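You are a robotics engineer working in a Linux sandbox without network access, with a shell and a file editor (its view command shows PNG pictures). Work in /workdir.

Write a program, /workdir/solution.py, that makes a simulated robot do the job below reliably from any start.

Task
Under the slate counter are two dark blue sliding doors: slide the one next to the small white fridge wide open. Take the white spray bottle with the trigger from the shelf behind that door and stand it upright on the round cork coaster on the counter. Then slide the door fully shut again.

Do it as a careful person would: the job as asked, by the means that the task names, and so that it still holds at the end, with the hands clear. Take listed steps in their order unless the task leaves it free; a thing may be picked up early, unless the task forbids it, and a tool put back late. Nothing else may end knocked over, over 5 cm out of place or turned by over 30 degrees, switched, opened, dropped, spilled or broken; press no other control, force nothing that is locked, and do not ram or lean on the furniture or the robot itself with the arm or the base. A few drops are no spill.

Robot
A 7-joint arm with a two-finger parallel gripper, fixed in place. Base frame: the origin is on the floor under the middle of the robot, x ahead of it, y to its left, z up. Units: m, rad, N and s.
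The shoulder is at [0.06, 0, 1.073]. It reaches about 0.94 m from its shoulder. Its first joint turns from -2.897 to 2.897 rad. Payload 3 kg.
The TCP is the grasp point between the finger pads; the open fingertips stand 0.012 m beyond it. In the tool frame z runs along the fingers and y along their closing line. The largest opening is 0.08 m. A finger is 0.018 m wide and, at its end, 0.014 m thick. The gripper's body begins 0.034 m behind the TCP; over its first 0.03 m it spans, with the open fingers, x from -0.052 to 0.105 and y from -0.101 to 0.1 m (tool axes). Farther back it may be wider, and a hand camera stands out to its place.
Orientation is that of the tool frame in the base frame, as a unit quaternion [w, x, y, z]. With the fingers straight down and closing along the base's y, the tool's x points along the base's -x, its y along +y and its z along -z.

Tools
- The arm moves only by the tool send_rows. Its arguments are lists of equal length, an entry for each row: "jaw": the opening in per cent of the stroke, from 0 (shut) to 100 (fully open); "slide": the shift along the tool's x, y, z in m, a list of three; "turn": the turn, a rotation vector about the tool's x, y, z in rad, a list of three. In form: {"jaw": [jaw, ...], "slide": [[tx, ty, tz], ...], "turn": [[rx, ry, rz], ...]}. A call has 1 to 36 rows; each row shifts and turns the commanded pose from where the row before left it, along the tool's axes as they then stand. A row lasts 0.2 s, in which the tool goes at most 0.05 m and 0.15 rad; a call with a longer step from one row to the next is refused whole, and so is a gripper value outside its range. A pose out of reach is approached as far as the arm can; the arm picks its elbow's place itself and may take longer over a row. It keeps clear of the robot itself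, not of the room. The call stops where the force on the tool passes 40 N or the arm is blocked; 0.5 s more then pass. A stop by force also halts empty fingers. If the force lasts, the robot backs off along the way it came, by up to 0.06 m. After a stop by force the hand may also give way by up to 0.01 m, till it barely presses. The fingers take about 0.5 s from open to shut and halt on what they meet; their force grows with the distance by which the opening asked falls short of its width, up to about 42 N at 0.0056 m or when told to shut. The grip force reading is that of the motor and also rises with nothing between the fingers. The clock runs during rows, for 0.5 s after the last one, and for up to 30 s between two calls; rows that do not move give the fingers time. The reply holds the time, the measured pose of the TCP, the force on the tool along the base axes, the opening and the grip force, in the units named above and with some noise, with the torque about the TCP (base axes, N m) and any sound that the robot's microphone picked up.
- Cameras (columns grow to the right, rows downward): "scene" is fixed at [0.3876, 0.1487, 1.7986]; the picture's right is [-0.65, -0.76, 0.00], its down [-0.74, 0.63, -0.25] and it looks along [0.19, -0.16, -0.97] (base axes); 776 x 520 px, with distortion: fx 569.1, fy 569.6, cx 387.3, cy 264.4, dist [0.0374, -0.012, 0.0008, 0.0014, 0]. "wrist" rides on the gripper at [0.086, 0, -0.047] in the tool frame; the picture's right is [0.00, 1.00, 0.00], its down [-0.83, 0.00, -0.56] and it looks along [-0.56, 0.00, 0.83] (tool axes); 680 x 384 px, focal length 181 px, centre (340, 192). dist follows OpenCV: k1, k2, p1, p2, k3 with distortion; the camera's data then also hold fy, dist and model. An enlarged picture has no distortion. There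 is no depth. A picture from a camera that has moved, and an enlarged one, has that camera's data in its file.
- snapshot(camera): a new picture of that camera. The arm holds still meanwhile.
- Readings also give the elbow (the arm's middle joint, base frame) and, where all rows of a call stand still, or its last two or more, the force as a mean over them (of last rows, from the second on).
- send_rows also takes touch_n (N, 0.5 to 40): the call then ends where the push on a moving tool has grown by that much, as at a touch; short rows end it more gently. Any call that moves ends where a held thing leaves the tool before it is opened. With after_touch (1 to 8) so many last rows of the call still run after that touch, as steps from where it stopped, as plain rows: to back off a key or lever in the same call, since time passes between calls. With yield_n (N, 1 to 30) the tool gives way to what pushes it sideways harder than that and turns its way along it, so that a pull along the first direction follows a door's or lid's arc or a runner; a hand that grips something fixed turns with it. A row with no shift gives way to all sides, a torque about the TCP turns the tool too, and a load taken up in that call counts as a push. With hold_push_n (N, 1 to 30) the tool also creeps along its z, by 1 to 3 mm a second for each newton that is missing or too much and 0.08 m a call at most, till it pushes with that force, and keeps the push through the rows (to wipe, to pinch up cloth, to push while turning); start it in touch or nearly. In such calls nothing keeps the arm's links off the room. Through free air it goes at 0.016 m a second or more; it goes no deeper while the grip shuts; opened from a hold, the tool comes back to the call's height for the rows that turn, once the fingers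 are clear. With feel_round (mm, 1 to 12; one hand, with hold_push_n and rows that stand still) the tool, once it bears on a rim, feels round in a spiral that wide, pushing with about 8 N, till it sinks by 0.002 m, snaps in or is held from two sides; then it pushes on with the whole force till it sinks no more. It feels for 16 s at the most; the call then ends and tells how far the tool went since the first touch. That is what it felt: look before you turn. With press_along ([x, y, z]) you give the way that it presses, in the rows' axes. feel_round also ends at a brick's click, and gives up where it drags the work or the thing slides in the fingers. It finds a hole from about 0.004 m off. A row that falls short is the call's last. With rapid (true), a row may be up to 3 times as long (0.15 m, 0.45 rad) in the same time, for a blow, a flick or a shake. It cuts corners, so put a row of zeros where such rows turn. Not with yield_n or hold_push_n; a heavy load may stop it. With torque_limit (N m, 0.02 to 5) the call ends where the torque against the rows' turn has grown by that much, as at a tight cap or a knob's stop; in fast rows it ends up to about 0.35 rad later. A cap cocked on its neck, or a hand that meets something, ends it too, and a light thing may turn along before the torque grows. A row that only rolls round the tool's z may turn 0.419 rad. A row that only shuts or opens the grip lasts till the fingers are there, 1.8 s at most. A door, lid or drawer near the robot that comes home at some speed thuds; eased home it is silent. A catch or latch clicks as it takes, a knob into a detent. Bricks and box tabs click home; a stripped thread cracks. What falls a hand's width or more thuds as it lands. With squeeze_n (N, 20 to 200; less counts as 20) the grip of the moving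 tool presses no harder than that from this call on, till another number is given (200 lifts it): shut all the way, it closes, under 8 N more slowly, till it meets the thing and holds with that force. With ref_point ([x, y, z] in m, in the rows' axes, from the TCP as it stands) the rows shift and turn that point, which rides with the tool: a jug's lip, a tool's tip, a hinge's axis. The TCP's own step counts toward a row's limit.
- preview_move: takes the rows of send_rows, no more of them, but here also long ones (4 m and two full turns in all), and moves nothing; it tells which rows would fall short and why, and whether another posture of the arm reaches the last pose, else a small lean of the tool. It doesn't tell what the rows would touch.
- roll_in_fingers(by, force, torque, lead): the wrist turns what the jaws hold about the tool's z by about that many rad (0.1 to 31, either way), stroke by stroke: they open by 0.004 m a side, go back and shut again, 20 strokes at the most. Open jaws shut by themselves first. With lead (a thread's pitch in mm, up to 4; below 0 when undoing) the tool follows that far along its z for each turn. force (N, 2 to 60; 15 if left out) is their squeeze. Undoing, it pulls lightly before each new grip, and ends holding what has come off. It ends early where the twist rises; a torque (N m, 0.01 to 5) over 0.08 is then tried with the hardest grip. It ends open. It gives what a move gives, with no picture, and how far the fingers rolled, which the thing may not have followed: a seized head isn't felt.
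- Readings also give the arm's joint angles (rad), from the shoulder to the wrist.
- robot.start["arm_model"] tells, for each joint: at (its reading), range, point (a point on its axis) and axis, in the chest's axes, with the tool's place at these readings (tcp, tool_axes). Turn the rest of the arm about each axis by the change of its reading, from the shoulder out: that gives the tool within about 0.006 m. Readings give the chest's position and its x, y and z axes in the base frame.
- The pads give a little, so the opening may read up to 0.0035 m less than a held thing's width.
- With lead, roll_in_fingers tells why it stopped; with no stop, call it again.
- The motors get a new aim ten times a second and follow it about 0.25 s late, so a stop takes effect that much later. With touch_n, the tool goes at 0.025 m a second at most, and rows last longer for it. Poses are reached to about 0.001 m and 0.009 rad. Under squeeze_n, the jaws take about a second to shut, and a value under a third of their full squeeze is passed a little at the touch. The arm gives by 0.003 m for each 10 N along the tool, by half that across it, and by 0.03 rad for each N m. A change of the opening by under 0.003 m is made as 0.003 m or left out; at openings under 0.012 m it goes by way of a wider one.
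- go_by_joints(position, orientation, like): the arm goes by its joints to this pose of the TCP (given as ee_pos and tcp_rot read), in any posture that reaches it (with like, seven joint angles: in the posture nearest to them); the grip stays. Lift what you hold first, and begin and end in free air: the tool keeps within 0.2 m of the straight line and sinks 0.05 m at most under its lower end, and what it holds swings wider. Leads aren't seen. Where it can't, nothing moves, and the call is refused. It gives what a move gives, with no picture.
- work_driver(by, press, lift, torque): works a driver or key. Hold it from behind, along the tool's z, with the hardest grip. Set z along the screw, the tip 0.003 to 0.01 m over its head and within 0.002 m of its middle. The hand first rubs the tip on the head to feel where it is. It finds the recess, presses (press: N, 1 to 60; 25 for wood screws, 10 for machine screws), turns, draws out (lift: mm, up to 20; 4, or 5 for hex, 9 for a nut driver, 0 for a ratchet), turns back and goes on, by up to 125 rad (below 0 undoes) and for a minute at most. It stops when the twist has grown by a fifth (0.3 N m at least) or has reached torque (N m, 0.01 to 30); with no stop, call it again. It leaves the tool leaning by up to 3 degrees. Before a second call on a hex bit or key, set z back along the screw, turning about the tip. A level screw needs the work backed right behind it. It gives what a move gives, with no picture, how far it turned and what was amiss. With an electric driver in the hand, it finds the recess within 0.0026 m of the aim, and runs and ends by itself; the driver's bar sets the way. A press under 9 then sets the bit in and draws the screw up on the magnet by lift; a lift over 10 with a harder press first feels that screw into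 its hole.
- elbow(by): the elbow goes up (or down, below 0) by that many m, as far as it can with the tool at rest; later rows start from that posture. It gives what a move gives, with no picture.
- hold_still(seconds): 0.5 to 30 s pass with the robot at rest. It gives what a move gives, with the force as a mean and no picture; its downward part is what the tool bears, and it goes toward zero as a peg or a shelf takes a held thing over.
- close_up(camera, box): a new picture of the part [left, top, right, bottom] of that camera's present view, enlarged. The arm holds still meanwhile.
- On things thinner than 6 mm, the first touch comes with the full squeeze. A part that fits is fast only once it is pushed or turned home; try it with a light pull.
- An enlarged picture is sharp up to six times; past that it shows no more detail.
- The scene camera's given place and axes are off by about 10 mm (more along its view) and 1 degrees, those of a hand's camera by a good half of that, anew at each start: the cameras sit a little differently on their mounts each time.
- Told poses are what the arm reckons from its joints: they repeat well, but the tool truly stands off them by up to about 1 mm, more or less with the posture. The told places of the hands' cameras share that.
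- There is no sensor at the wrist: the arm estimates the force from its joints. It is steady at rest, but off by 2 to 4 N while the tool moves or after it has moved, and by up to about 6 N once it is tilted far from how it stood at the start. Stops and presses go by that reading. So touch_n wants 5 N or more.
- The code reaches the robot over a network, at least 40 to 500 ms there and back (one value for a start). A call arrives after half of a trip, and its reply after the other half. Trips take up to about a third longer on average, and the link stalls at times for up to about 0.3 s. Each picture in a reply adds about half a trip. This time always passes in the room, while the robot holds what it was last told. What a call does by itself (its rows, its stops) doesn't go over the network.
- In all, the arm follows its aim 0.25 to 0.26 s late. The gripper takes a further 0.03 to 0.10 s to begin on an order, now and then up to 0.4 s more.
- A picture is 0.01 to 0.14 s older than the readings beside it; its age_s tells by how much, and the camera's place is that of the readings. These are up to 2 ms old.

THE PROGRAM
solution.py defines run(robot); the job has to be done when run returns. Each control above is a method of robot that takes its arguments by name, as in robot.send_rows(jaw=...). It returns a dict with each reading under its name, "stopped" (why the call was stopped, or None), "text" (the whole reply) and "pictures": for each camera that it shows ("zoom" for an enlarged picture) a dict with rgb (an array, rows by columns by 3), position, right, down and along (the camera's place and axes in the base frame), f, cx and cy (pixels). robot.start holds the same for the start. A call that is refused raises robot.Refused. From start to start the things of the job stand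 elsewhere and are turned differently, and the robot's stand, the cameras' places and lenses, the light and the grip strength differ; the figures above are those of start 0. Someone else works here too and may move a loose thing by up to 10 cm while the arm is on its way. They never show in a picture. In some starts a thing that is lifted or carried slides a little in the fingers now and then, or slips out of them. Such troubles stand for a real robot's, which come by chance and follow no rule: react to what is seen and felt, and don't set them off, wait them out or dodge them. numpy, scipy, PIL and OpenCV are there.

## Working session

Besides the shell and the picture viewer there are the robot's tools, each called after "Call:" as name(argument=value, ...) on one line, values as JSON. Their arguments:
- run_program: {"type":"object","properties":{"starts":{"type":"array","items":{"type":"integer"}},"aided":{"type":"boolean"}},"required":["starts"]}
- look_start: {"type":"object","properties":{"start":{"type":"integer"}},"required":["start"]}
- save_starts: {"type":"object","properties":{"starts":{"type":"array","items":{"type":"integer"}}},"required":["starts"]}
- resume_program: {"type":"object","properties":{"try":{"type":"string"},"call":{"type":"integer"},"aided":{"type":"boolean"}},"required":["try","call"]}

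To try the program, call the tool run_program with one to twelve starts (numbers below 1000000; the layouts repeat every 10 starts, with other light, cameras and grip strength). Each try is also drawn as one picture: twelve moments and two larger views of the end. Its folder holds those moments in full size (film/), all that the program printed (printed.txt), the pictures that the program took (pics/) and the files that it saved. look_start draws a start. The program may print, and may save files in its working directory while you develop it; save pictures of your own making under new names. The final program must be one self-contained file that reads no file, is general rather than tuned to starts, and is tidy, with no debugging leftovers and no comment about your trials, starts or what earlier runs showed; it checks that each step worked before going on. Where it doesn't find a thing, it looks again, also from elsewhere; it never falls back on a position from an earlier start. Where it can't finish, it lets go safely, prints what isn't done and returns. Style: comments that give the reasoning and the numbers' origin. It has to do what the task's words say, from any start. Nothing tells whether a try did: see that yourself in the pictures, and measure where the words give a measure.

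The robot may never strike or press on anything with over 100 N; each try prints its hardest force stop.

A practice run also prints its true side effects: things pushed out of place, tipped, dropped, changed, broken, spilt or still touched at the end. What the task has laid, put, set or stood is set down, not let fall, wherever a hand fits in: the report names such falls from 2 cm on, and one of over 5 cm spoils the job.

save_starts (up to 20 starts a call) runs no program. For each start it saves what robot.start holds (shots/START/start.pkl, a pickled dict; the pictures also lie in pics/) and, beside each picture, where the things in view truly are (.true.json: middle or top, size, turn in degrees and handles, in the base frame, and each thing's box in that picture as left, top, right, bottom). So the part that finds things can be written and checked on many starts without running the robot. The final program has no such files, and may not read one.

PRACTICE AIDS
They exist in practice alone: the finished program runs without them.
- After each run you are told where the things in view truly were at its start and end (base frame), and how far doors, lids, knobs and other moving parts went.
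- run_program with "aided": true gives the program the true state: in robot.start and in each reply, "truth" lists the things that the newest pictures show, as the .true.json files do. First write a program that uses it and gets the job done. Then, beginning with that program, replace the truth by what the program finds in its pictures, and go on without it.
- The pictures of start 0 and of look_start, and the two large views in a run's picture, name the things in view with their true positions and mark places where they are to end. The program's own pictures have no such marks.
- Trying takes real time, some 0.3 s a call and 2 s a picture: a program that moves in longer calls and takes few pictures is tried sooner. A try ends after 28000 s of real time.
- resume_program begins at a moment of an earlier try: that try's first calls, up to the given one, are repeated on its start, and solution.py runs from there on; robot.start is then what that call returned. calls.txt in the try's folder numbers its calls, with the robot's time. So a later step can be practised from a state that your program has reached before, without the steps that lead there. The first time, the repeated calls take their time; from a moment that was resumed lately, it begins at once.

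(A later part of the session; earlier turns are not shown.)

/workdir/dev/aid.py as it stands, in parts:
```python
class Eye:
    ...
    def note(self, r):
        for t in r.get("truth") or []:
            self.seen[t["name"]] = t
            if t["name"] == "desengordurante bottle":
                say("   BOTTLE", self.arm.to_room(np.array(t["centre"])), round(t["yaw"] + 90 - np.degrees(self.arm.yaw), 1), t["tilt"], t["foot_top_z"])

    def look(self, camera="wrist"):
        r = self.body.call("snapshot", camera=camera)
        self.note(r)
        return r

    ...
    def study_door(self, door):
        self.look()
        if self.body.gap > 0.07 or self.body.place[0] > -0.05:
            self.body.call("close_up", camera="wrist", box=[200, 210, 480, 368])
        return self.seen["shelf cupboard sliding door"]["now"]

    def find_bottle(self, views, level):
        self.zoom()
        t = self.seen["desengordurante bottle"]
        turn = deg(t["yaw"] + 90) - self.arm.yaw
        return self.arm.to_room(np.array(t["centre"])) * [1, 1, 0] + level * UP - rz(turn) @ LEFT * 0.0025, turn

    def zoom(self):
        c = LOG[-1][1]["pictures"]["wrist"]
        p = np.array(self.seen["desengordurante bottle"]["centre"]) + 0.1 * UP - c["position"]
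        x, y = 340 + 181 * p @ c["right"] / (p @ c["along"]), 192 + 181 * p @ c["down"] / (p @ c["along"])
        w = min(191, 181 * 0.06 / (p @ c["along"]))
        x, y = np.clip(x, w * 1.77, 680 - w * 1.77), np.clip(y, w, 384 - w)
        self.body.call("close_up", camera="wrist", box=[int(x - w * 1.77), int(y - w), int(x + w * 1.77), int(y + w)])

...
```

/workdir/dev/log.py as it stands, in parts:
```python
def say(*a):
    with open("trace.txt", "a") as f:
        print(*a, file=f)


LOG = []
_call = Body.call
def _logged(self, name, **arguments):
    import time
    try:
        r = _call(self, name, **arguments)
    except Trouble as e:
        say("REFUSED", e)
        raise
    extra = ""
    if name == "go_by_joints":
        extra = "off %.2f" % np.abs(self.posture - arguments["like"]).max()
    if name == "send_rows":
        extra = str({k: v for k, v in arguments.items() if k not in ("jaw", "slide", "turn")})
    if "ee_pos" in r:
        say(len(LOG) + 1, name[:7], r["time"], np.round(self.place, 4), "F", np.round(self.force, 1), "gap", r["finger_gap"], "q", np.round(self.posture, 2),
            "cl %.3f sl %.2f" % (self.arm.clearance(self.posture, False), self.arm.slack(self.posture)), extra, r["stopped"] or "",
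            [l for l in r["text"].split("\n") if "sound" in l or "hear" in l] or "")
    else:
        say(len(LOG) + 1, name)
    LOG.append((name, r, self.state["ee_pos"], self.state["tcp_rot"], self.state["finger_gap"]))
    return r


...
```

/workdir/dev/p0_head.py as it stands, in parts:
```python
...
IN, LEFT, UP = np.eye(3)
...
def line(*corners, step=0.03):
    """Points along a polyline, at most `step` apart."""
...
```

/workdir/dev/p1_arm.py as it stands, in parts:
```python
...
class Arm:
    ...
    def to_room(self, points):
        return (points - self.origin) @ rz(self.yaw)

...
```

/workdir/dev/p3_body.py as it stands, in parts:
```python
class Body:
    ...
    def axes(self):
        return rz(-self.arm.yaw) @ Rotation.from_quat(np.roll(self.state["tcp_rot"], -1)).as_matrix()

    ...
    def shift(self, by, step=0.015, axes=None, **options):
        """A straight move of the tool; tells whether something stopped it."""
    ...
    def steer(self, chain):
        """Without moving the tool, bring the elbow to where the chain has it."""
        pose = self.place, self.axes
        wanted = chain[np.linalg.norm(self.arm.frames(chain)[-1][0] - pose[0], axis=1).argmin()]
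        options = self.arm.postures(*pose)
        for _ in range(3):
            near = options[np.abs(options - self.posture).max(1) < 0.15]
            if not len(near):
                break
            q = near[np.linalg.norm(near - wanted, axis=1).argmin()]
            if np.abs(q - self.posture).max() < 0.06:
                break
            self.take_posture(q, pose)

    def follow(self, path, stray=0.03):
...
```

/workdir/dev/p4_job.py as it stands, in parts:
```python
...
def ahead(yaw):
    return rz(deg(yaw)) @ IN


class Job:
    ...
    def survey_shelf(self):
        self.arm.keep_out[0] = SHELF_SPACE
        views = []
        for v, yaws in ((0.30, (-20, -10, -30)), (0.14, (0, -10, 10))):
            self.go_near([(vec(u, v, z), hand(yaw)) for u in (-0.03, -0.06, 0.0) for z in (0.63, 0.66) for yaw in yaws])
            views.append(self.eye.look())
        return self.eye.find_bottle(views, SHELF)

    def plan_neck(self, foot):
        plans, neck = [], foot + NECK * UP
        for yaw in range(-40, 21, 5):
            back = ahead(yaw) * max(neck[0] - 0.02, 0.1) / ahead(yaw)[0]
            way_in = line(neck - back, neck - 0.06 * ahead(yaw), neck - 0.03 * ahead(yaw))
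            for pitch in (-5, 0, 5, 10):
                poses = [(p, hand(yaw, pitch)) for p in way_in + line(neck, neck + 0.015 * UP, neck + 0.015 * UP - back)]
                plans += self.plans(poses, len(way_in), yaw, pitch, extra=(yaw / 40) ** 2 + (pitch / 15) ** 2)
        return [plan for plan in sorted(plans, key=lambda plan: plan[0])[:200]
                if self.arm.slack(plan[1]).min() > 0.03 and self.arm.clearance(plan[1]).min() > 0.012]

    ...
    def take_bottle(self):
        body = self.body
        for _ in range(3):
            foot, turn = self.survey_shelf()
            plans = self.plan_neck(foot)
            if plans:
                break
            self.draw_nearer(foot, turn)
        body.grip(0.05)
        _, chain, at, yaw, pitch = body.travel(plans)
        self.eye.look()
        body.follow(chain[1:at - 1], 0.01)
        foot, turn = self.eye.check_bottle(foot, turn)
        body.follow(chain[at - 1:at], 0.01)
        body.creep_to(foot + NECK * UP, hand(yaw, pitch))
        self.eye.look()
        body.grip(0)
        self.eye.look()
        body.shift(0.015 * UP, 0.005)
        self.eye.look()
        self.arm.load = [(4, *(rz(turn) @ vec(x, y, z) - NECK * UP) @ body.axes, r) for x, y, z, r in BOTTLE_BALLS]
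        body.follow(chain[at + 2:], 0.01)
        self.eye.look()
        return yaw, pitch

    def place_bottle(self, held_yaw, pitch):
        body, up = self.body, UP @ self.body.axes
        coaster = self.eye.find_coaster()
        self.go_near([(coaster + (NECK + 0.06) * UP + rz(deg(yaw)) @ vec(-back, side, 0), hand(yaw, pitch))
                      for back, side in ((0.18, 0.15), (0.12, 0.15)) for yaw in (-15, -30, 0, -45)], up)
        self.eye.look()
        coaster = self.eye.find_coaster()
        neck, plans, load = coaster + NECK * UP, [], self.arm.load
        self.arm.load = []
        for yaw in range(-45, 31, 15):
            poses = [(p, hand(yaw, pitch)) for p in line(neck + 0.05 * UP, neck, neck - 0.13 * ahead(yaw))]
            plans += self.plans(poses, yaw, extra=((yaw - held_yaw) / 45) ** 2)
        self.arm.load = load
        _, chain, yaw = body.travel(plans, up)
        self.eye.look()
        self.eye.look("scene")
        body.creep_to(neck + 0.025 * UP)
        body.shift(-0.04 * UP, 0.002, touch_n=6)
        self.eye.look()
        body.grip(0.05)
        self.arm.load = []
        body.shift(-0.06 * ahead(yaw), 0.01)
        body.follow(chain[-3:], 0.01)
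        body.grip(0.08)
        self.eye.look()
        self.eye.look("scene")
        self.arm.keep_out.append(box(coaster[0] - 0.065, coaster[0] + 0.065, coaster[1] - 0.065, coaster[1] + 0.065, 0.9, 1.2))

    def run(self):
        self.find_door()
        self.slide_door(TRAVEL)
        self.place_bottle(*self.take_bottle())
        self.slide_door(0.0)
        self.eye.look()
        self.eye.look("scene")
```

View /workdir/dev/m.png

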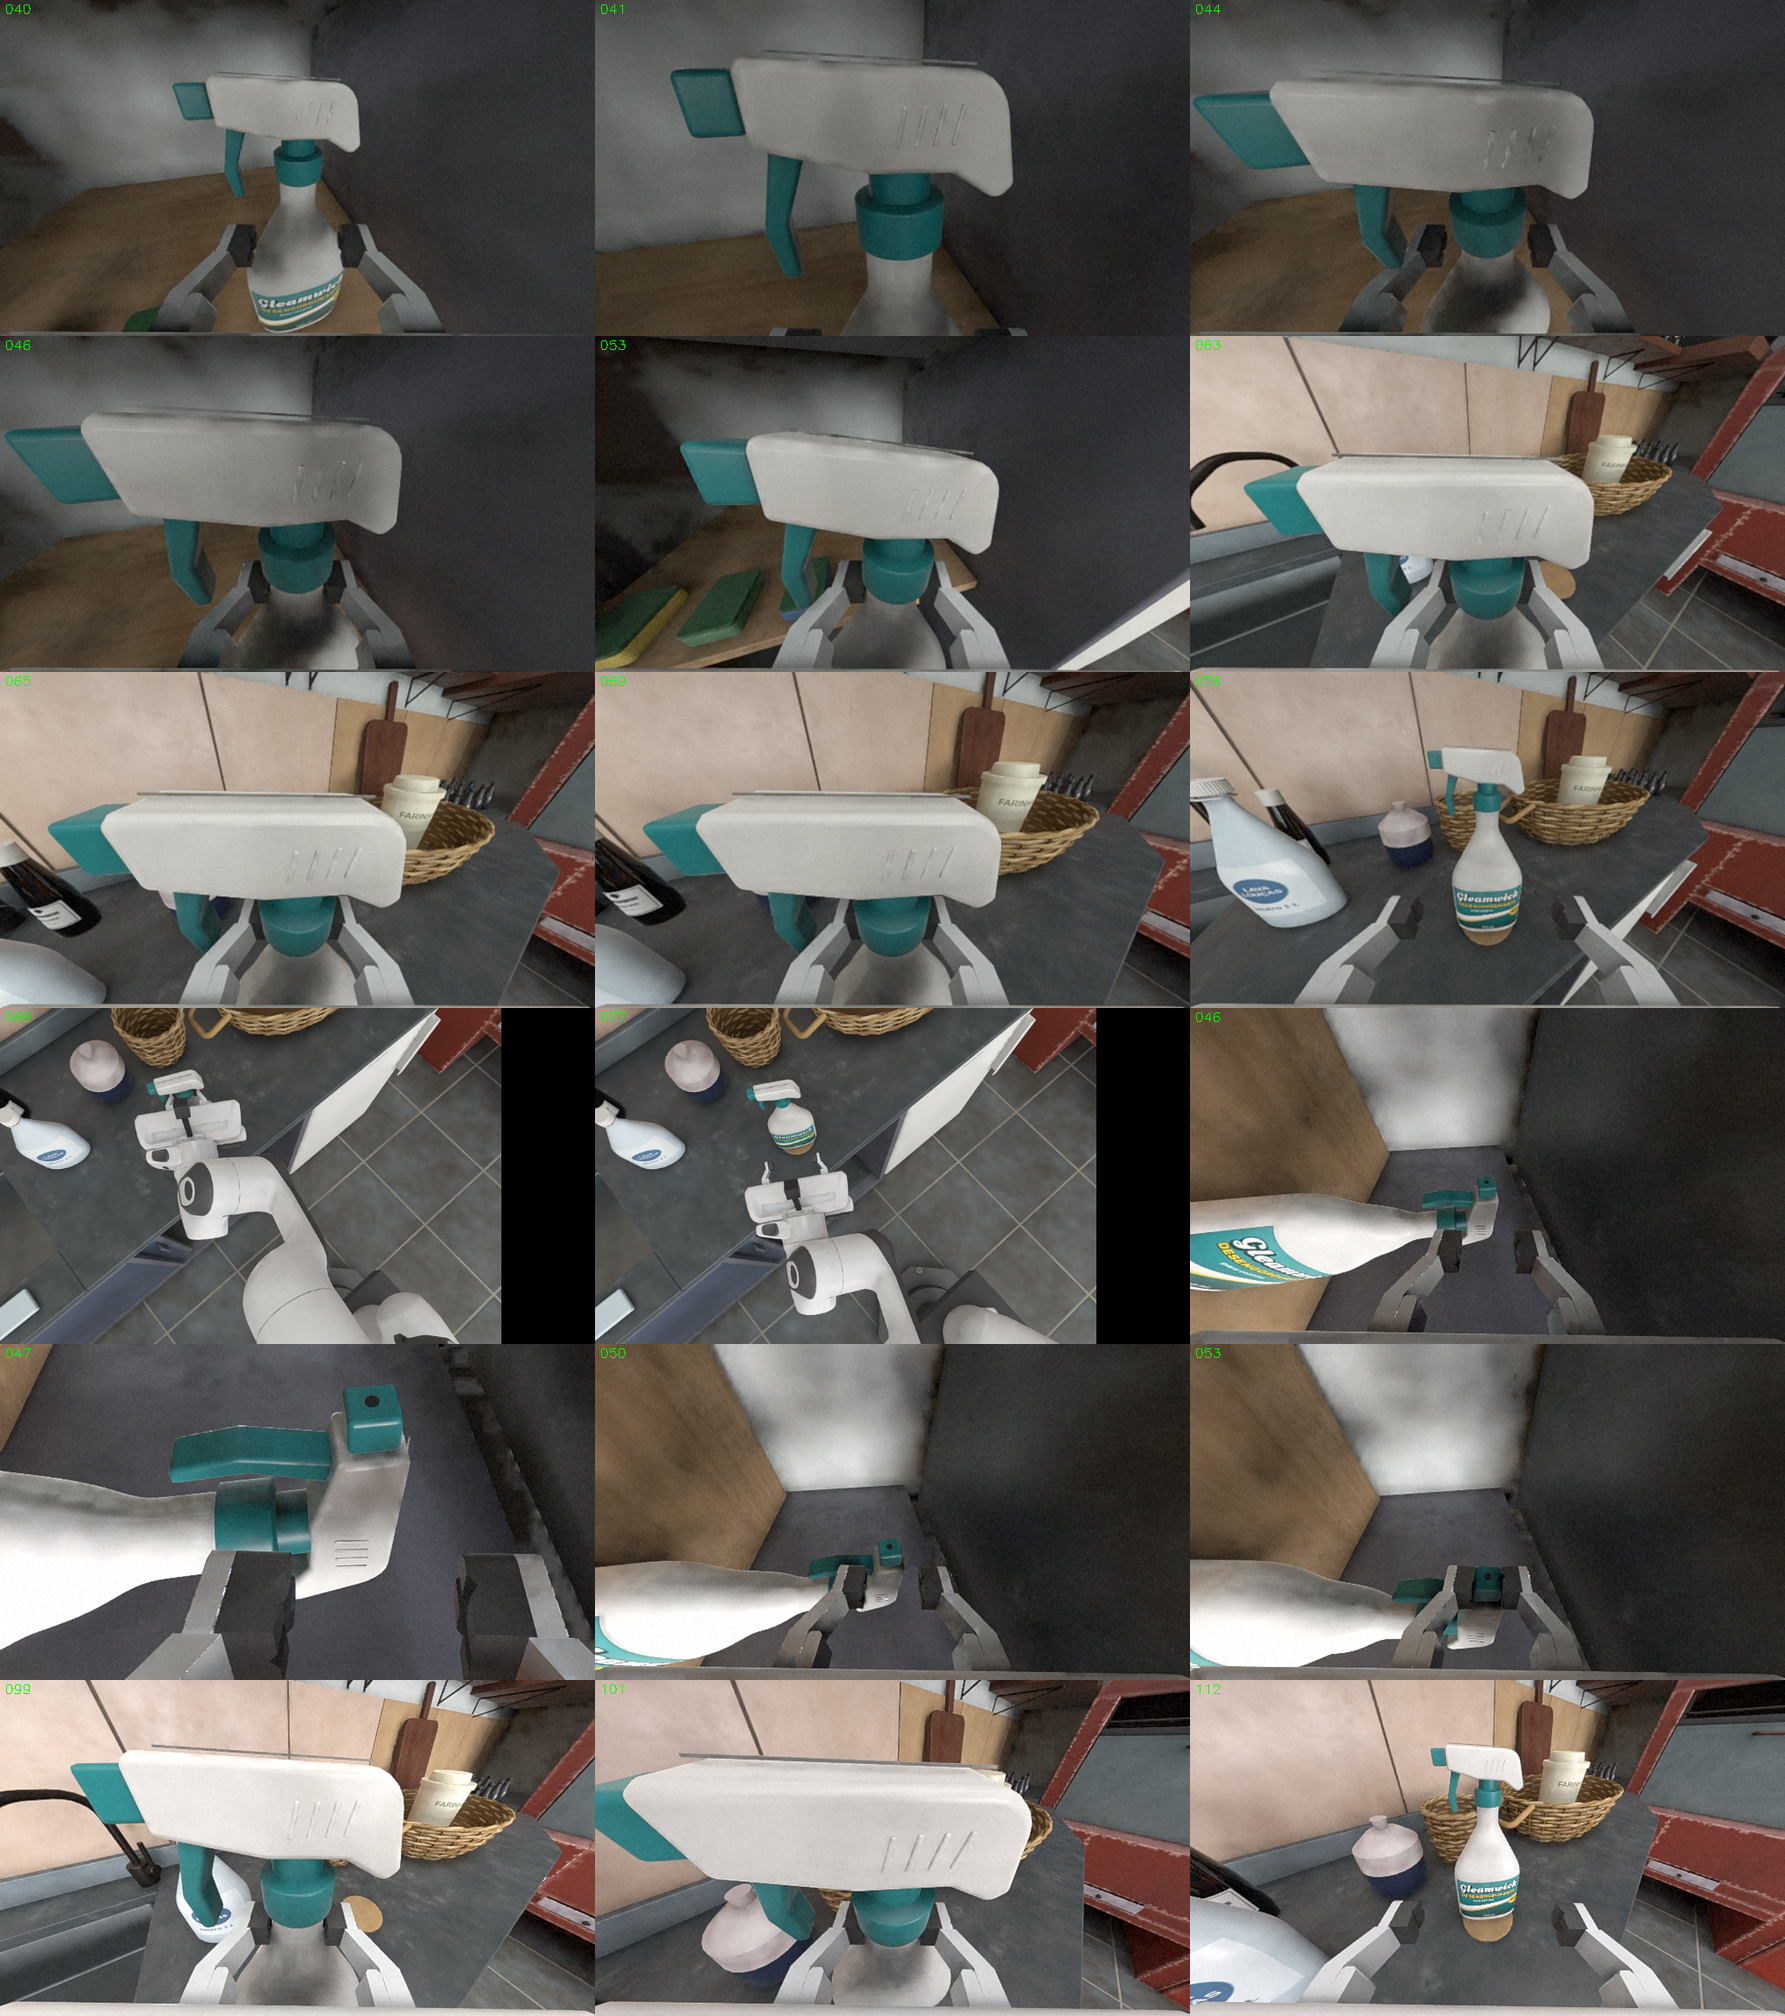

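```bash
cd /workdir; python3 - <<'E'
s=open('dev/p4_job.py').read()
s=s.replace("""line(neck, neck + 0.015 * UP, neck + 0.015 * UP - back)]""","""line(neck, neck + 0.012 * UP, neck + 0.03 * UP - 0.04 * ahead(yaw), neck + 0.03 * UP - back)]""")
s=s.replace("body.shift(0.015 * UP, 0.005)","body.shift(0.012 * UP, 0.004)")
s=s.replace("""            views.append(self.eye.look())
""","""            views.append(self.eye.look())
            self.eye.zoom()
""")
s=s.replace("((0.18, 0.15), (0.12, 0.15))","((0.18, 0.24), (0.12, 0.22))")
s=s.replace("""        self.place_bottle(*self.take_bottle())
""","""        for _ in range(3):
            try:
                held = self.take_bottle()
                break
            except Trouble as trouble:
                print("again", trouble)
                self.body.shift(-0.1 * self.body.axes[:, 2], 0.01)
        self.place_bottle(*held)
""")
open('dev/p4_job.py','w').write(s)
s=open('dev/aid.py').read()
s=s.replace("""            if t["name"] == "desengordurante bottle":
                say("   BOTTLE", self.arm.to_room(np.array(t["centre"])), round(t["yaw"] + 90 - np.degrees(self.arm.yaw), 1), t["tilt"], t["foot_top_z"])
""","")
s=s.replace("""        self.zoom()
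        t = self.seen""","""        t = self.seen""").replace("""        self.look()
        new =""","""        self.look()
        self.zoom()
        new =""")
open('dev/aid.py','w').write(s)
s=open('dev/log.py').read()
s=s.replace("""    LOG.append(""","""    for t in r.get("truth") or []:
        if t["name"] in ("desengordurante bottle", "cork coaster"):
            now = (t["centre"], t["yaw"], t["tilt"])
            if LAST.get(t["name"]) != now:
                LAST[t["name"]] = now
                c = self.arm.to_room(np.array(t["centre"]))
                say("      ", t["name"][-7:].upper(), c, "yaw", round(t["yaw"] + 90 - np.degrees(self.arm.yaw), 1), "tilt", t["tilt"], t["foot_top_z"], "rel", c - self.place)
    LOG.append(""").replace("LOG = []","LOG, LAST = [], {}")
open('dev/log.py','w').write(s)
E
cat dev/p0_head.py dev/p1_arm.py dev/p3_body.py dev/p4_job.py dev/log.py dev/aid.py > solution.py
```

```text
(no output)
```

Call:
run_program(starts=[1,2,4,5,6,7,8,9,10,13,16,22], aided=true)

```text
start 1: the program ran to its end; ended at 112 s after 95 calls; force stops 0; side effects: none; picture: runs/012_start1/film.png
truly, at the start (base frame, m): shelf cupboard sliding door middle [0.487, 0.303, 0.441], slid to 0.0 (shut 0.0, open 0.54); cork coaster middle [0.623, 0.392, 0.913], turned 115.0 degrees; lid middle [0.495, 0.665, 1.143], turned -65.0 degrees
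truly, at the end (base frame, m): shelf cupboard sliding door middle [0.129, 0.661, 0.441], slid to 0.5056 (shut 0.0, open 0.54); desengordurante bottle middle [0.756, 0.333, 0.575], turned -45.0 degrees; cork coaster middle [0.623, 0.392, 0.913], turned 115.0 degrees; sponge middle [0.544, 0.516, 0.456]; sponge middle [0.629, 0.431, 0.456]; sink cupboard sliding door middle [0.029, 0.724, 0.441], slid to 0.0 (shut 0.0, open 0.54)
truly, parts that move: shelf cupboard sliding door slides from 0 (shut) to 540 (open) mm: 0 at the start, 0 to 505.6 on the way, 505.6 at the end; small fridge door turns from 0 (shut) to 112 (open) degrees: 0 at the start, 0 to 0 on the way, 0 at the end; desengordurante bottle trigger turns from 0 (shut) to 20 (open) degrees: -0 at the start, -0 to -0 on the way, -0 at the end; sink cupboard sliding door slides from 0 (shut) to 540 (open) mm: 0 at the start, 0 to 0 on the way, 0 at the end
TROUBLE the door did not reach its stop

start 2: the program ran to its end; ended at 166 s after 138 calls; force stops 0; side effects: none; picture: runs/012_start2/film.png
truly, at the start (base frame, m): shelf cupboard sliding door middle [0.657, -0.133, 0.441], slid to 0.0 (shut 0.0, open 0.54); cork coaster middle [0.767, -0.264, 0.913], turned -152.0 degrees
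truly, at the end (base frame, m): shelf cupboard sliding door middle [0.657, -0.133, 0.441], slid to -0.0 (shut 0.0, open 0.54); desengordurante bottle middle [0.773, -0.263, 1.051], turned -155.0 degrees; cork coaster middle [0.766, -0.264, 0.913], turned -152.0 degrees; small fridge door middle [0.212, -0.573, 0.451], turned to 0.0 degrees (shut 0.0, open 112.0)
truly, parts that move: shelf cupboard sliding door slides from 0 (shut) to 540 (open) mm: 0 at the start, 0 to 540 on the way, -0 at the end; small fridge door turns from 0 (shut) to 112 (open) degrees: 0 at the start, 0 to 0 on the way, 0 at the end; desengordurante bottle trigger turns from 0 (shut) to 20 (open) degrees: -0 at the start, -0 to -0 on the way, -0 at the end; sink cupboard sliding door slides from 0 (shut) to 540 (open) mm: 0 at the start, 0 to 0 on the way, 0 at the end

start 4: the program ran to its end; ended at 128 s after 106 calls; force stops 0; side effects: none; picture: runs/012_start4/film.png
truly, at the start (base frame, m): shelf cupboard sliding door middle [0.658, 0.07, 0.441], slid to 0.0 (shut 0.0, open 0.54); cork coaster middle [0.774, 0.034, 0.913], turned 170.0 degrees
truly, at the end (base frame, m): shelf cupboard sliding door middle [0.658, 0.07, 0.441], slid to 0.0 (shut 0.0, open 0.54); desengordurante bottle middle [0.788, 0.03, 1.051], turned -113.0 degrees; cork coaster middle [0.774, 0.034, 0.913], turned 170.0 degrees; small fridge door middle [0.655, -0.556, 0.451], turned to 0.0 degrees (shut 0.0, open 112.0); sponge middle [0.83, 0.045, 0.456]
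truly, parts that move: shelf cupboard sliding door slides from 0 (shut) to 540 (open) mm: 0 at the start, 0 to 540 on the way, 0 at the end; small fridge door turns from 0 (shut) to 112 (open) degrees: 0 at the start, 0 to 0 on the way, 0 at the end; sink cupboard sliding door slides from 0 (shut) to 540 (open) mm: 0 at the start, 0 to 0 on the way, 0 at the end; desengordurante bottle trigger turns from 0 (shut) to 20 (open) degrees: -0 at the start, -0 to -0 on the way, -0 at the end

start 5: the program crashed; ended at 174 s after 114 calls; force stops 0; side effects: degreaser tipped; degreaser on the floor; degreaser was dropped, not set down; picture: runs/012_start5/film.png
truly, at the start (base frame, m): shelf cupboard sliding door middle [0.708, 0.02, 0.441], slid to 0.0 (shut 0.0, open 0.54); cork coaster middle [0.777, 0.018, 0.913], turned 123.0 degrees
truly, at the end (base frame, m): shelf cupboard sliding door middle [0.709, 0.56, 0.441], slid to 0.54 (shut 0.0, open 0.54); desengordurante bottle middle [0.363, -0.099, 0.027], turned 79.0 degrees; cork coaster middle [0.777, 0.018, 0.913], turned 123.0 degrees; sponge middle [0.863, 0.01, 0.456]; sponge middle [0.863, 0.13, 0.456]
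truly, parts that move: shelf cupboard sliding door slides from 0 (shut) to 540 (open) mm: 0 at the start, 0 to 540 on the way, 540 at the end; small fridge door turns from 0 (shut) to 112 (open) degrees: 0 at the start, 0 to 0 on the way, 0 at the end; desengordurante bottle trigger turns from 0 (shut) to 20 (open) degrees: -0 at the start, -0 to -0 on the way, -0 at the end; sink cupboard sliding door slides from 0 (shut) to 540 (open) mm: 0 at the start, 0 to 0 on the way, 0 at the end
again the place is out of the arm's reach
again the place is out of the arm's reach
again the place is out of the arm's reach
Traceback (most recent call last):
  File "solution.py", line 668, in run
    job.run()
    ~~~~~~~^^
  File "solution.py", line 552, in run
    self.place_bottle(*held)
                       ^^^^
UnboundLocalError: cannot access local variable 'held' where it is not associated with a value

start 6: the program ran to its end; ended at 156 s after 126 calls; force stops 0; side effects: none; picture: runs/012_start6/film.png
truly, at the start (base frame, m): shelf cupboard sliding door middle [0.381, 0.551, 0.441], slid to 0.0 (shut 0.0, open 0.54); cork coaster middle [0.472, 0.641, 0.913], turned 113.0 degrees
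truly, at the end (base frame, m): shelf cupboard sliding door middle [0.381, 0.551, 0.441], slid to -0.0 (shut 0.0, open 0.54); desengordurante bottle middle [0.472, 0.646, 1.051], turned -65.0 degrees; cork coaster middle [0.472, 0.641, 0.913], turned 113.0 degrees; small fridge door middle [0.821, 0.106, 0.451], turned to 0.0 degrees (shut 0.0, open 112.0)
truly, parts that move: shelf cupboard sliding door slides from 0 (shut) to 540 (open) mm: 0 at the start, 0 to 540 on the way, -0 at the end; small fridge door turns from 0 (shut) to 112 (open) degrees: 0 at the start, 0 to 0 on the way, 0 at the end; sink cupboard sliding door slides from 0 (shut) to 540 (open) mm: 0 at the start, 0 to 0 on the way, 0 at the end; desengordurante bottle trigger turns from 0 (shut) to 20 (open) degrees: -0 at the start, -0 to -0 on the way, -0 at the end

start 7: the program ran to its end; ended at 129 s after 105 calls; force stops 0; side effects: none; picture: runs/012_start7/film.png
truly, at the start (base frame, m): shelf cupboard sliding door middle [0.659, 0.07, 0.441], slid to 0.0 (shut 0.0, open 0.54); cork coaster middle [0.81, 0.033, 0.913], turned 4.0 degrees
truly, at the end (base frame, m): shelf cupboard sliding door middle [0.659, 0.07, 0.441], slid to -0.0 (shut 0.0, open 0.54); desengordurante bottle middle [0.818, 0.042, 1.051], turned -107.0 degrees; cork coaster middle [0.81, 0.033, 0.913], turned 4.0 degrees; small fridge door middle [0.655, -0.556, 0.451], turned to 0.0 degrees (shut 0.0, open 112.0); sponge middle [0.81, 0.06, 0.456]
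truly, parts that move: shelf cupboard sliding door slides from 0 (shut) to 540 (open) mm: 0 at the start, 0 to 540 on the way, -0 at the end; small fridge door turns from 0 (shut) to 112 (open) degrees: 0 at the start, 0 to 0 on the way, 0 at the end; sink cupboard sliding door slides from 0 (shut) to 540 (open) mm: 0 at the start, 0 to 0 on the way, 0 at the end; desengordurante bottle trigger turns from 0 (shut) to 20 (open) degrees: -0 at the start, -0 to -0 on the way, -0 at the end

start 8: the program ran to its end; ended at 163 s after 135 calls; force stops 0; side effects: none; picture: runs/012_start8/film.png
truly, at the start (base frame, m): shelf cupboard sliding door middle [0.416, 0.444, 0.441], slid to 0.0 (shut 0.0, open 0.54); cork coaster middle [0.557, 0.539, 0.913], turned 98.0 degrees
truly, at the end (base frame, m): shelf cupboard sliding door middle [0.416, 0.444, 0.441], slid to -0.0 (shut 0.0, open 0.54); desengordurante bottle middle [0.557, 0.541, 1.051], turned -65.0 degrees; cork coaster middle [0.557, 0.539, 0.913], turned 98.0 degrees; small fridge door middle [0.856, 0.0, 0.451], turned to 0.0 degrees (shut 0.0, open 112.0); sponge middle [0.551, 0.565, 0.456]
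truly, parts that move: shelf cupboard sliding door slides from 0 (shut) to 540 (open) mm: 0 at the start, 0 to 540 on the way, -0 at the end; small fridge door turns from 0 (shut) to 112 (open) degrees: 0 at the start, 0 to 0 on the way, 0 at the end; sink cupboard sliding door slides from 0 (shut) to 540 (open) mm: 0 at the start, 0 to 0 on the way, 0 at the end; desengordurante bottle trigger turns from 0 (shut) to 20 (open) degrees: -0 at the start, -0 to -0 on the way, -0 at the end

start 9: the program ran to its end; ended at 241 s after 154 calls; force stops 0; side effects: none; picture: runs/012_start9/film.png
truly, at the start (base frame, m): shelf cupboard sliding door middle [0.658, 0.02, 0.441], slid to 0.0 (shut 0.0, open 0.54); cork coaster middle [0.829, -0.01, 0.913], turned -53.0 degrees; lid middle [0.92, 0.27, 1.143], turned -110.0 degrees
truly, at the end (base frame, m): shelf cupboard sliding door middle [0.658, 0.02, 0.441], slid to -0.0 (shut 0.0, open 0.54); desengordurante bottle middle [0.834, -0.012, 1.051], turned -110.0 degrees; cork coaster middle [0.829, -0.01, 0.913], turned -53.0 degrees; small fridge door middle [0.655, -0.606, 0.451], turned to 0.0 degrees (shut 0.0, open 112.0)
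truly, parts that move: shelf cupboard sliding door slides from 0 (shut) to 540 (open) mm: 0 at the start, 0 to 540 on the way, -0 at the end; small fridge door turns from 0 (shut) to 112 (open) degrees: 0 at the start, 0 to 0 on the way, 0 at the end; desengordurante bottle trigger turns from 0 (shut) to 20 (open) degrees: -0 at the start, -0 to -0 on the way, -0 at the end; sink cupboard sliding door slides from 0 (shut) to 540 (open) mm: 0 at the start, 0 to 0 on the way, 0 at the end

start 10: the program ran to its end; ended at 169 s after 107 calls; force stops 0; side effects: none; picture: runs/012_start10/film.png
truly, at the start (base frame, m): shelf cupboard sliding door middle [0.658, 0.07, 0.441], slid to 0.0 (shut 0.0, open 0.54); cork coaster middle [0.733, 0.03, 0.913], turned 102.0 degrees
truly, at the end (base frame, m): shelf cupboard sliding door middle [0.658, 0.07, 0.441], slid to -0.0 (shut 0.0, open 0.54); desengordurante bottle middle [0.736, 0.047, 1.051], turned -130.0 degrees; cork coaster middle [0.733, 0.03, 0.913], turned 102.0 degrees; small fridge door middle [0.655, -0.556, 0.451], turned to 0.0 degrees (shut 0.0, open 112.0); sponge middle [0.816, 0.06, 0.456]
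truly, parts that move: shelf cupboard sliding door slides from 0 (shut) to 540 (open) mm: 0 at the start, 0 to 540 on the way, -0 at the end; small fridge door turns from 0 (shut) to 112 (open) degrees: 0 at the start, 0 to 0 on the way, 0 at the end; sink cupboard sliding door slides from 0 (shut) to 540 (open) mm: 0 at the start, 0 to 0 on the way, 0 at the end; desengordurante bottle trigger turns from 0 (shut) to 20 (open) degrees: -0 at the start, -0 to -0 on the way, -0 at the end

start 13: the program crashed; ended at 116 s after 90 calls; force stops 0; side effects: degreaser tipped; degreaser on the floor; picture: runs/012_start13/film.png
truly, at the start (base frame, m): shelf cupboard sliding door middle [0.708, -0.08, 0.441], slid to 0.0 (shut 0.0, open 0.54); cork coaster middle [0.85, -0.11, 0.913], turned -2.0 degrees
truly, at the end (base frame, m): shelf cupboard sliding door middle [0.709, 0.46, 0.441], slid to 0.54 (shut 0.0, open 0.54); desengordurante bottle middle [0.424, 0.02, 0.027], turned 52.0 degrees; cork coaster middle [0.85, -0.11, 0.913], turned -2.0 degrees; sponge middle [0.88, -0.075, 0.456]; sponge middle [0.88, 0.045, 0.456]
truly, parts that move: shelf cupboard sliding door slides from 0 (shut) to 540 (open) mm: 0 at the start, 0 to 540 on the way, 540 at the end; small fridge door turns from 0 (shut) to 112 (open) degrees: 0 at the start, 0 to 0 on the way, 0 at the end; sink cupboard sliding door slides from 0 (shut) to 540 (open) mm: 0 at the start, 0 to 0 on the way, 0 at the end; desengordurante bottle trigger turns from 0 (shut) to 20 (open) degrees: -0 at the start, -0 to -0 on the way, -0 at the end
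again the place is out of the arm's reach
again the place is out of the arm's reach
again the place is out of the arm's reach
Traceback (most recent call last):
  File "solution.py", line 668, in run
    job.run()
    ~~~~~~~^^
  File "solution.py", line 552, in run
    self.place_bottle(*held)
                       ^^^^
UnboundLocalError: cannot access local variable 'held' where it is not associated with a value

start 16: the program ran to its end; ended at 142 s after 121 calls; force stops 0; side effects: none; picture: runs/012_start16/film.png
truly, at the start (base frame, m): shelf cupboard sliding door middle [0.381, 0.551, 0.441], slid to 0.0 (shut 0.0, open 0.54); cork coaster middle [0.472, 0.641, 0.913], turned 113.0 degrees
truly, at the end (base frame, m): shelf cupboard sliding door middle [0.381, 0.551, 0.441], slid to -0.0 (shut 0.0, open 0.54); desengordurante bottle middle [0.484, 0.646, 1.051], turned -62.0 degrees; cork coaster middle [0.472, 0.641, 0.913], turned 113.0 degrees; small fridge door middle [0.821, 0.106, 0.451], turned to 0.0 degrees (shut 0.0, open 112.0); sponge middle [0.498, 0.676, 0.456]
truly, parts that move: shelf cupboard sliding door slides from 0 (shut) to 540 (open) mm: 0 at the start, 0 to 540 on the way, -0 at the end; small fridge door turns from 0 (shut) to 112 (open) degrees: 0 at the start, 0 to 0 on the way, 0 at the end; sink cupboard sliding door slides from 0 (shut) to 540 (open) mm: 0 at the start, 0 to 0 on the way, 0 at the end; desengordurante bottle trigger turns from 0 (shut) to 20 (open) degrees: -0 at the start, -0 to -0 on the way, -0 at the end

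start 22: the program ran to its end; ended at 178 s after 140 calls; force stops 1, the hardest at 56 N; side effects: degreaser tipped; picture: runs/012_start22/film.png
truly, at the start (base frame, m): shelf cupboard sliding door middle [0.657, -0.133, 0.441], slid to 0.0 (shut 0.0, open 0.54); cork coaster middle [0.767, -0.264, 0.913], turned -152.0 degrees
truly, at the end (base frame, m): shelf cupboard sliding door middle [0.657, -0.133, 0.441], slid to -0.0 (shut 0.0, open 0.54); desengordurante bottle middle [0.814, 0.025, 0.937], turned -156.0 degrees; cork coaster middle [0.767, -0.264, 0.913], turned -152.0 degrees; small fridge door middle [0.212, -0.573, 0.451], turned to 0.0 degrees (shut 0.0, open 112.0)
truly, parts that move: shelf cupboard sliding door slides from 0 (shut) to 540 (open) mm: 0 at the start, 0 to 540 on the way, -0 at the end; small fridge door turns from 0 (shut) to 112 (open) degrees: 0 at the start, 0 to 0 on the way, 0 at the end; desengordurante bottle trigger turns from 0 (shut) to 20 (open) degrees: -0 at the start, -0 to -0 on the way, -0 at the end; sink cupboard sliding door slides from 0 (shut) to 540 (open) mm: 0 at the start, 0 to 0 on the way, 0 at the end
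Trying again: the arm did not get to its posture (the force on the tool passed its limit at 56 N (the readings are from after the stop); the commanded pose is now the measured one)
Trying again: the arm did not get to its posture (the held thing left the tool; the commanded pose is now the measured one)
```

```bash
cd /workdir; for s in 5 13; do echo == $s; awk '/gap 0.03[12]/{f=1} f' runs/012_start$s/trace.txt | grep -v close_up | sed 's/q \[[^]]*\]//' | cut -c1-200 | sed -n '8,52p'; done
```

```text
== 5
66 go_by_j 98.4 [-0.0206  0.2911  0.6402] F [-0.4  1.4 -0.9] gap 0.032  cl 0.130 sl 0.10 off 0.01  
67 go_by_j 99.8 [0.0304 0.1721 0.6625] F [ 0.2  1.6 -3. ] gap 0.032  cl 0.127 sl 0.09 off 0.02  
68 go_by_j 101.1 [0.0814 0.1729 0.6751] F [-1.4 -1.7 -3.2] gap 0.032  cl 0.092 sl 0.18 off 0.01  
69 go_by_j 102.5 [0.1336 0.1725 0.6868] F [ 0.3 -2.4 -1.9] gap 0.032  cl 0.064 sl 0.16 off 0.00  
70 go_by_j 103.5 [0.1481 0.1725 0.69  ] F [-0.9  0.3 -1. ] gap 0.032  cl 0.055 sl 0.17 off 0.00  
71 snapshot
73 go_by_j 105.2 [0.1627 0.173  0.6932] F [-1.8 -2.  -0.8] gap 0.032  cl 0.046 sl 0.15 off 0.00  
74 send_ro 106.4 [0.1672 0.1723 0.6947] F [ 0.  -1.1 -1.7] gap 0.032  cl 0.043 sl 0.14 {'touch_n': 8}  
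75 snapshot
76 send_ro 108.6 [0.1924 0.1724 0.701 ] F [-0.2  1.  -3.7] gap 0.032  cl 0.027 sl 0.09 {'touch_n': 8}  
77 send_ro 111.2 [0.1938 0.1716 0.7015] F [-0.5 -1.1 -2.8] gap 0.0187  cl 0.025 sl 0.09 {}  
        BOTTLE [0.198 0.122 0.576] yaw -2.0 tilt 3 [0.439, 0.714] rel [ 0.0042 -0.0496 -0.1255]
78 snapshot
        BOTTLE [0.197 0.122 0.576] yaw -2.0 tilt 3 [0.439, 0.714] rel [ 0.0032 -0.0496 -0.1255]
79 go_by_j 112.5 [0.1925 0.1724 0.7057] F [ 0.4 -1.  -8.2] gap 0.0177  cl 0.024 sl 0.11 off 0.03  
        BOTTLE [0.204 0.129 0.579] yaw -8.0 tilt 9 [0.437, 0.721] rel [ 0.0115 -0.0434 -0.1267]
80 go_by_j 113.8 [0.1639 0.1872 0.7062] F [  0.3  -2.  -10.4] gap 0.0166  cl 0.033 sl 0.19 off 0.01  
        BOTTLE [0.184 0.143 0.58 ] yaw -10.0 tilt 13 [0.437, 0.724] rel [ 0.0201 -0.0442 -0.1262]
81 go_by_j 115.0 [0.1354 0.2023 0.7071] F [  0.9  -0.9 -10.3] gap 0.0169  cl 0.049 sl 0.23 off 0.01  
        BOTTLE [0.154 0.162 0.58 ] yaw -12.0 tilt 14 [0.436, 0.724] rel [ 0.0186 -0.0403 -0.1271]
82 go_by_j 116.2 [0.1359 0.2016 0.7066] F [-0.5  0.1 -8.2] gap 0.0169  cl 0.017 sl 0.28 off 0.02  
        BOTTLE [0.134 0.16  0.579] yaw -13.0 tilt 6 [0.438, 0.719] rel [-0.0019 -0.0416 -0.1276]
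83 send_ro 117.6 [0.1362 0.2021 0.7064] F [-0.4 -0.1 -5.8] gap 0.0169  cl 0.016 sl 0.28 {'touch_n': 5} stopped in row 3: the force on the tool changed by as much as was asked; the commanded pose now l
        BOTTLE [0.135 0.16  0.578] yaw -13.0 tilt 6 [0.438, 0.719] rel [-0.0012 -0.0421 -0.1284]
84 snapshot
85 send_ro 119.6 [0.1366 0.2024 0.7085] F [-0.3  0.6  1.8] gap 0.0312  cl 0.015 sl 0.28 {}  
        BOTTLE [0.136 0.16  0.578] yaw -13.0 tilt 5 [0.438, 0.718] rel [-0.0006 -0.0424 -0.1305]
86 send_ro 121.8 [0.1061 0.2025 0.7065] F [0.4 1.1 0.8] gap 0.0312  cl 0.042 sl 0.29 {}  
        BOTTLE [0.12  0.16  0.579] yaw -7.0 tilt 9 [0.436, 0.721] rel [ 0.0139 -0.0425 -0.1275]
87 go_by_j 122.8 [0.0859 0.2022 0.701 ] F [-0.1  0.4 -0.7] gap 0.0312  cl 0.062 sl 0.32 off 0.02  
        BOTTLE [0.108 0.159 0.579] yaw -4.0 tilt 13 [0.435, 0.722] rel [ 0.0221 -0.0432 -0.122 ]
88 go_by_j 124.8 [0.0353 0.2029 0.6963] F [-1.9 -0.3  1.1] gap 0.0317  cl 0.111 sl 0.35 off 0.03  
        BOTTLE [0.072 0.163 0.571] yaw 39.0 tilt 14 [0.429, 0.714] rel [ 0.0367 -0.0399 -0.1253]
89 go_by_j 126.7 [0.0099 0.2475 0.6645] F [-3.4 -0.5 -0.6] gap 0.0317  cl 0.139 sl 0.28 off 0.01  
        BOTTLE [-0.048  0.172  0.41 ] yaw -81.0 tilt 66 [0.304, 0.516] rel [-0.0579 -0.0755 -0.2545]
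90 go_by_j 128.6 [-0.0215  0.2903  0.6364] F [-0.4 -1.3 -2.1] gap 0.0317  cl 0.133 sl 0.18 off 0.00  ['heard: thud']
        BOTTLE [-0.325  0.17   0.027] yaw 169.0 tilt 91 [-0.005, 0.059] rel [-0.3035 -0.1203 -0.6094]
91 go_by_j 129.7 [-0.0299  0.3003  0.6303] F [ 0.6  0.  -0.6] gap 0.0317  cl 0.134 sl 0.15 off 0.00  
        BOTTLE [-0.325  0.169  0.027] yaw 169.0 tilt 91 [-0.005, 0.06] rel [-0.2951 -0.1313 -0.6033]
92 snapshot
94 go_by_j 131.7 [-0.0301  0.1395  0.6301] F [ 0.3 -0.7 -2.8] gap 0.0317  cl 0.145 sl 0.29 off 0.00  
95 snapshot
97 send_ro 139.5 [-0.0303  0.1399  0.6298] F [ 0.3 -0.3 -3.1] gap 0.0317  cl 0.145 sl 0.29 {}  
98 send_ro 142.4 [-0.128   0.157   0.6302] F [-0.9 -0.6 -0.7] gap 0.0317  cl 0.110 sl 0.33 {}  
99 go_by_j 144.0 [-0.0297  0.3005  0.63  ] F [-1.3 -2.  -2.2] gap 0.0317  cl 0.134 sl 0.15 off 0.00  
== 13
46 go_by_j 59.4 [0.1468 0.1983 0.6886] F [-0.3 -1.5 -0.8] gap 0.032  cl 0.044 sl 0.16 off 0.01  
47 snapshot
49 go_by_j 60.8 [0.1757 0.1925 0.6947] F [ 0.1 -2.7  0. ] gap 0.032  cl 0.027 sl 0.15 off 0.00  
50 send_ro 61.9 [0.1817 0.1926 0.6952] F [-0.4 -3.1  0.3] gap 0.032  cl 0.026 sl 0.15 {'touch_n': 8}  
51 snapshot
52 send_ro 63.7 [0.2047 0.1881 0.7001] F [-0.2 -1.9 -0.3] gap 0.032  cl 0.020 sl 0.06 {'touch_n': 8}  
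53 send_ro 66.0 [0.2052 0.1875 0.6994] F [-1.2 -1.7 -0.5] gap 0.0175  cl 0.019 sl 0.06 {}  
        BOTTLE [0.212 0.133 0.575] yaw -1.0 tilt 1 [0.44, 0.711] rel [ 0.0068 -0.0545 -0.1244]
54 snapshot
55 go_by_j 67.1 [0.2053 0.1879 0.7038] F [-0.1 -2.8 -6.5] gap 0.0165  cl 0.014 sl 0.07 off 0.02  
        BOTTLE [0.223 0.139 0.578] yaw -8.0 tilt 9 [0.437, 0.719] rel [ 0.0177 -0.0489 -0.1258]
56 go_by_j 68.7 [0.153  0.1981 0.7052] F [-0.2 -1.7 -7.9] gap 0.0165  cl 0.027 sl 0.22 off 0.01  
        BOTTLE [0.173 0.148 0.58 ] yaw -9.0 tilt 10 [0.439, 0.721] rel [ 0.02   -0.0501 -0.1252]
57 go_by_j 69.7 [0.1353 0.2021 0.7064] F [-0.3 -2.2 -8.1] gap 0.0165  cl 0.038 sl 0.25 off 0.01  
        BOTTLE [0.154 0.152 0.581] yaw -9.0 tilt 10 [0.44, 0.723] rel [ 0.0187 -0.0501 -0.1254]
58 go_by_j 70.8 [0.1355 0.2018 0.7065] F [-1.1 -1.6 -7.6] gap 0.0165  cl 0.019 sl 0.24 off 0.02  
        BOTTLE [0.141 0.153 0.579] yaw -9.0 tilt 5 [0.44, 0.719] rel [ 0.0055 -0.0488 -0.1275]
59 send_ro 72.2 [0.1358 0.2016 0.7043] F [-0.6 -1.  -4.8] gap 0.0165  cl 0.019 sl 0.25 {'touch_n': 5} stopped in row 4: the force on the tool changed by as much as was asked; the commanded pose now li
        BOTTLE [0.142 0.153 0.577] yaw -9.0 tilt 4 [0.438, 0.717] rel [ 0.0062 -0.0486 -0.1273]
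60 snapshot
61 send_ro 74.0 [0.1372 0.2017 0.7069] F [ 0.2 -0.1  2.8] gap 0.032  cl 0.018 sl 0.25 {}  
        BOTTLE [0.143 0.155 0.577] yaw -9.0 tilt 3 [0.439, 0.715] rel [ 0.0058 -0.0467 -0.1299]
62 send_ro 75.8 [0.1066 0.207  0.7038] F [ 0.5 -0.1  2.9] gap 0.032  cl 0.045 sl 0.25 {}  
        BOTTLE [0.126 0.157 0.577] yaw -9.0 tilt 10 [0.437, 0.718] rel [ 0.0194 -0.05   -0.1268]
63 go_by_j 77.5 [0.0859 0.2105 0.6992] F [-0.2  0.4  1.8] gap 0.032  cl 0.067 sl 0.28 off 0.03  
        BOTTLE [0.113 0.159 0.577] yaw -9.0 tilt 15 [0.436, 0.717] rel [ 0.0271 -0.0515 -0.1222]
64 go_by_j 79.3 [0.037  0.2195 0.6955] F [-0.6 -2.5 -1. ] gap 0.0325  cl 0.113 sl 0.33 off 0.01  
        BOTTLE [0.075 0.165 0.568] yaw -10.0 tilt 32 [0.435, 0.701] rel [ 0.038  -0.0545 -0.1275]
65 go_by_j 81.1 [0.0085 0.2593 0.6622] F [-3.7 -1.4  0.8] gap 0.0325  cl 0.138 sl 0.25 off 0.02  
        BOTTLE [0.055 0.19  0.55 ] yaw -29.0 tilt 49 [0.431, 0.668] rel [ 0.0465 -0.0693 -0.1122]
66 go_by_j 82.7 [-0.0211  0.2916  0.6361] F [ 0.9 -2.  -2.3] gap 0.0325  cl 0.130 sl 0.17 off 0.00  ['heard: thud, thud']
        BOTTLE [-0.262  0.388  0.029] yaw 142.0 tilt 93 [-0.009, 0.066] rel [-0.2409  0.0964 -0.6071]
67 go_by_j 83.7 [-0.0293  0.3002  0.6305] F [ 0.6 -2.1 -1.3] gap 0.0325  cl 0.132 sl 0.15 off 0.00  
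        BOTTLE [-0.264  0.388  0.027] yaw 142.0 tilt 91 [-0.005, 0.06] rel [-0.2347  0.0878 -0.6035]
68 snapshot
70 go_by_j 85.3 [-0.0298  0.1398  0.63  ] F [ 0.2 -2.5 -0.4] gap 0.0325  cl 0.146 sl 0.31 off 0.00  
71 snapshot
73 send_ro 90.3 [-0.0298  0.14    0.63  ] F [ 0.  -2.4 -0.5] gap 0.0325  cl 0.146 sl 0.31 {}  
74 send_ro 92.9 [-0.1282  0.1575  0.6308] F [-0.1 -1.5  0.6] gap 0.0325  cl 0.111 sl 0.39 {}  
75 go_by_j 94.9 [-0.0305  0.2988  0.63  ] F [-0.5 -2.3 -0.6] gap 0.0325  cl 0.142 sl 0.22 off 0.01  
76 snapshot
78 go_by_j 97.2 [-0.0303  0.1411  0.6304] F [ 0.5 -2.  -0.5] gap 0.0325  cl 0.147 sl 0.31 off 0.01  
79 snapshot
81 send_ro 102.9 [-0.0298  0.1404  0.6305] F [ 0.4 -2.2 -0.5] gap 0.0325  cl 0.147 sl 0.31 {}  
82 send_ro 105.5 [-0.1287  0.1569  0.6298] F [-0.1 -2.1 -0.1] gap 0.0325  cl 0.111 sl 0.38 {}  
```

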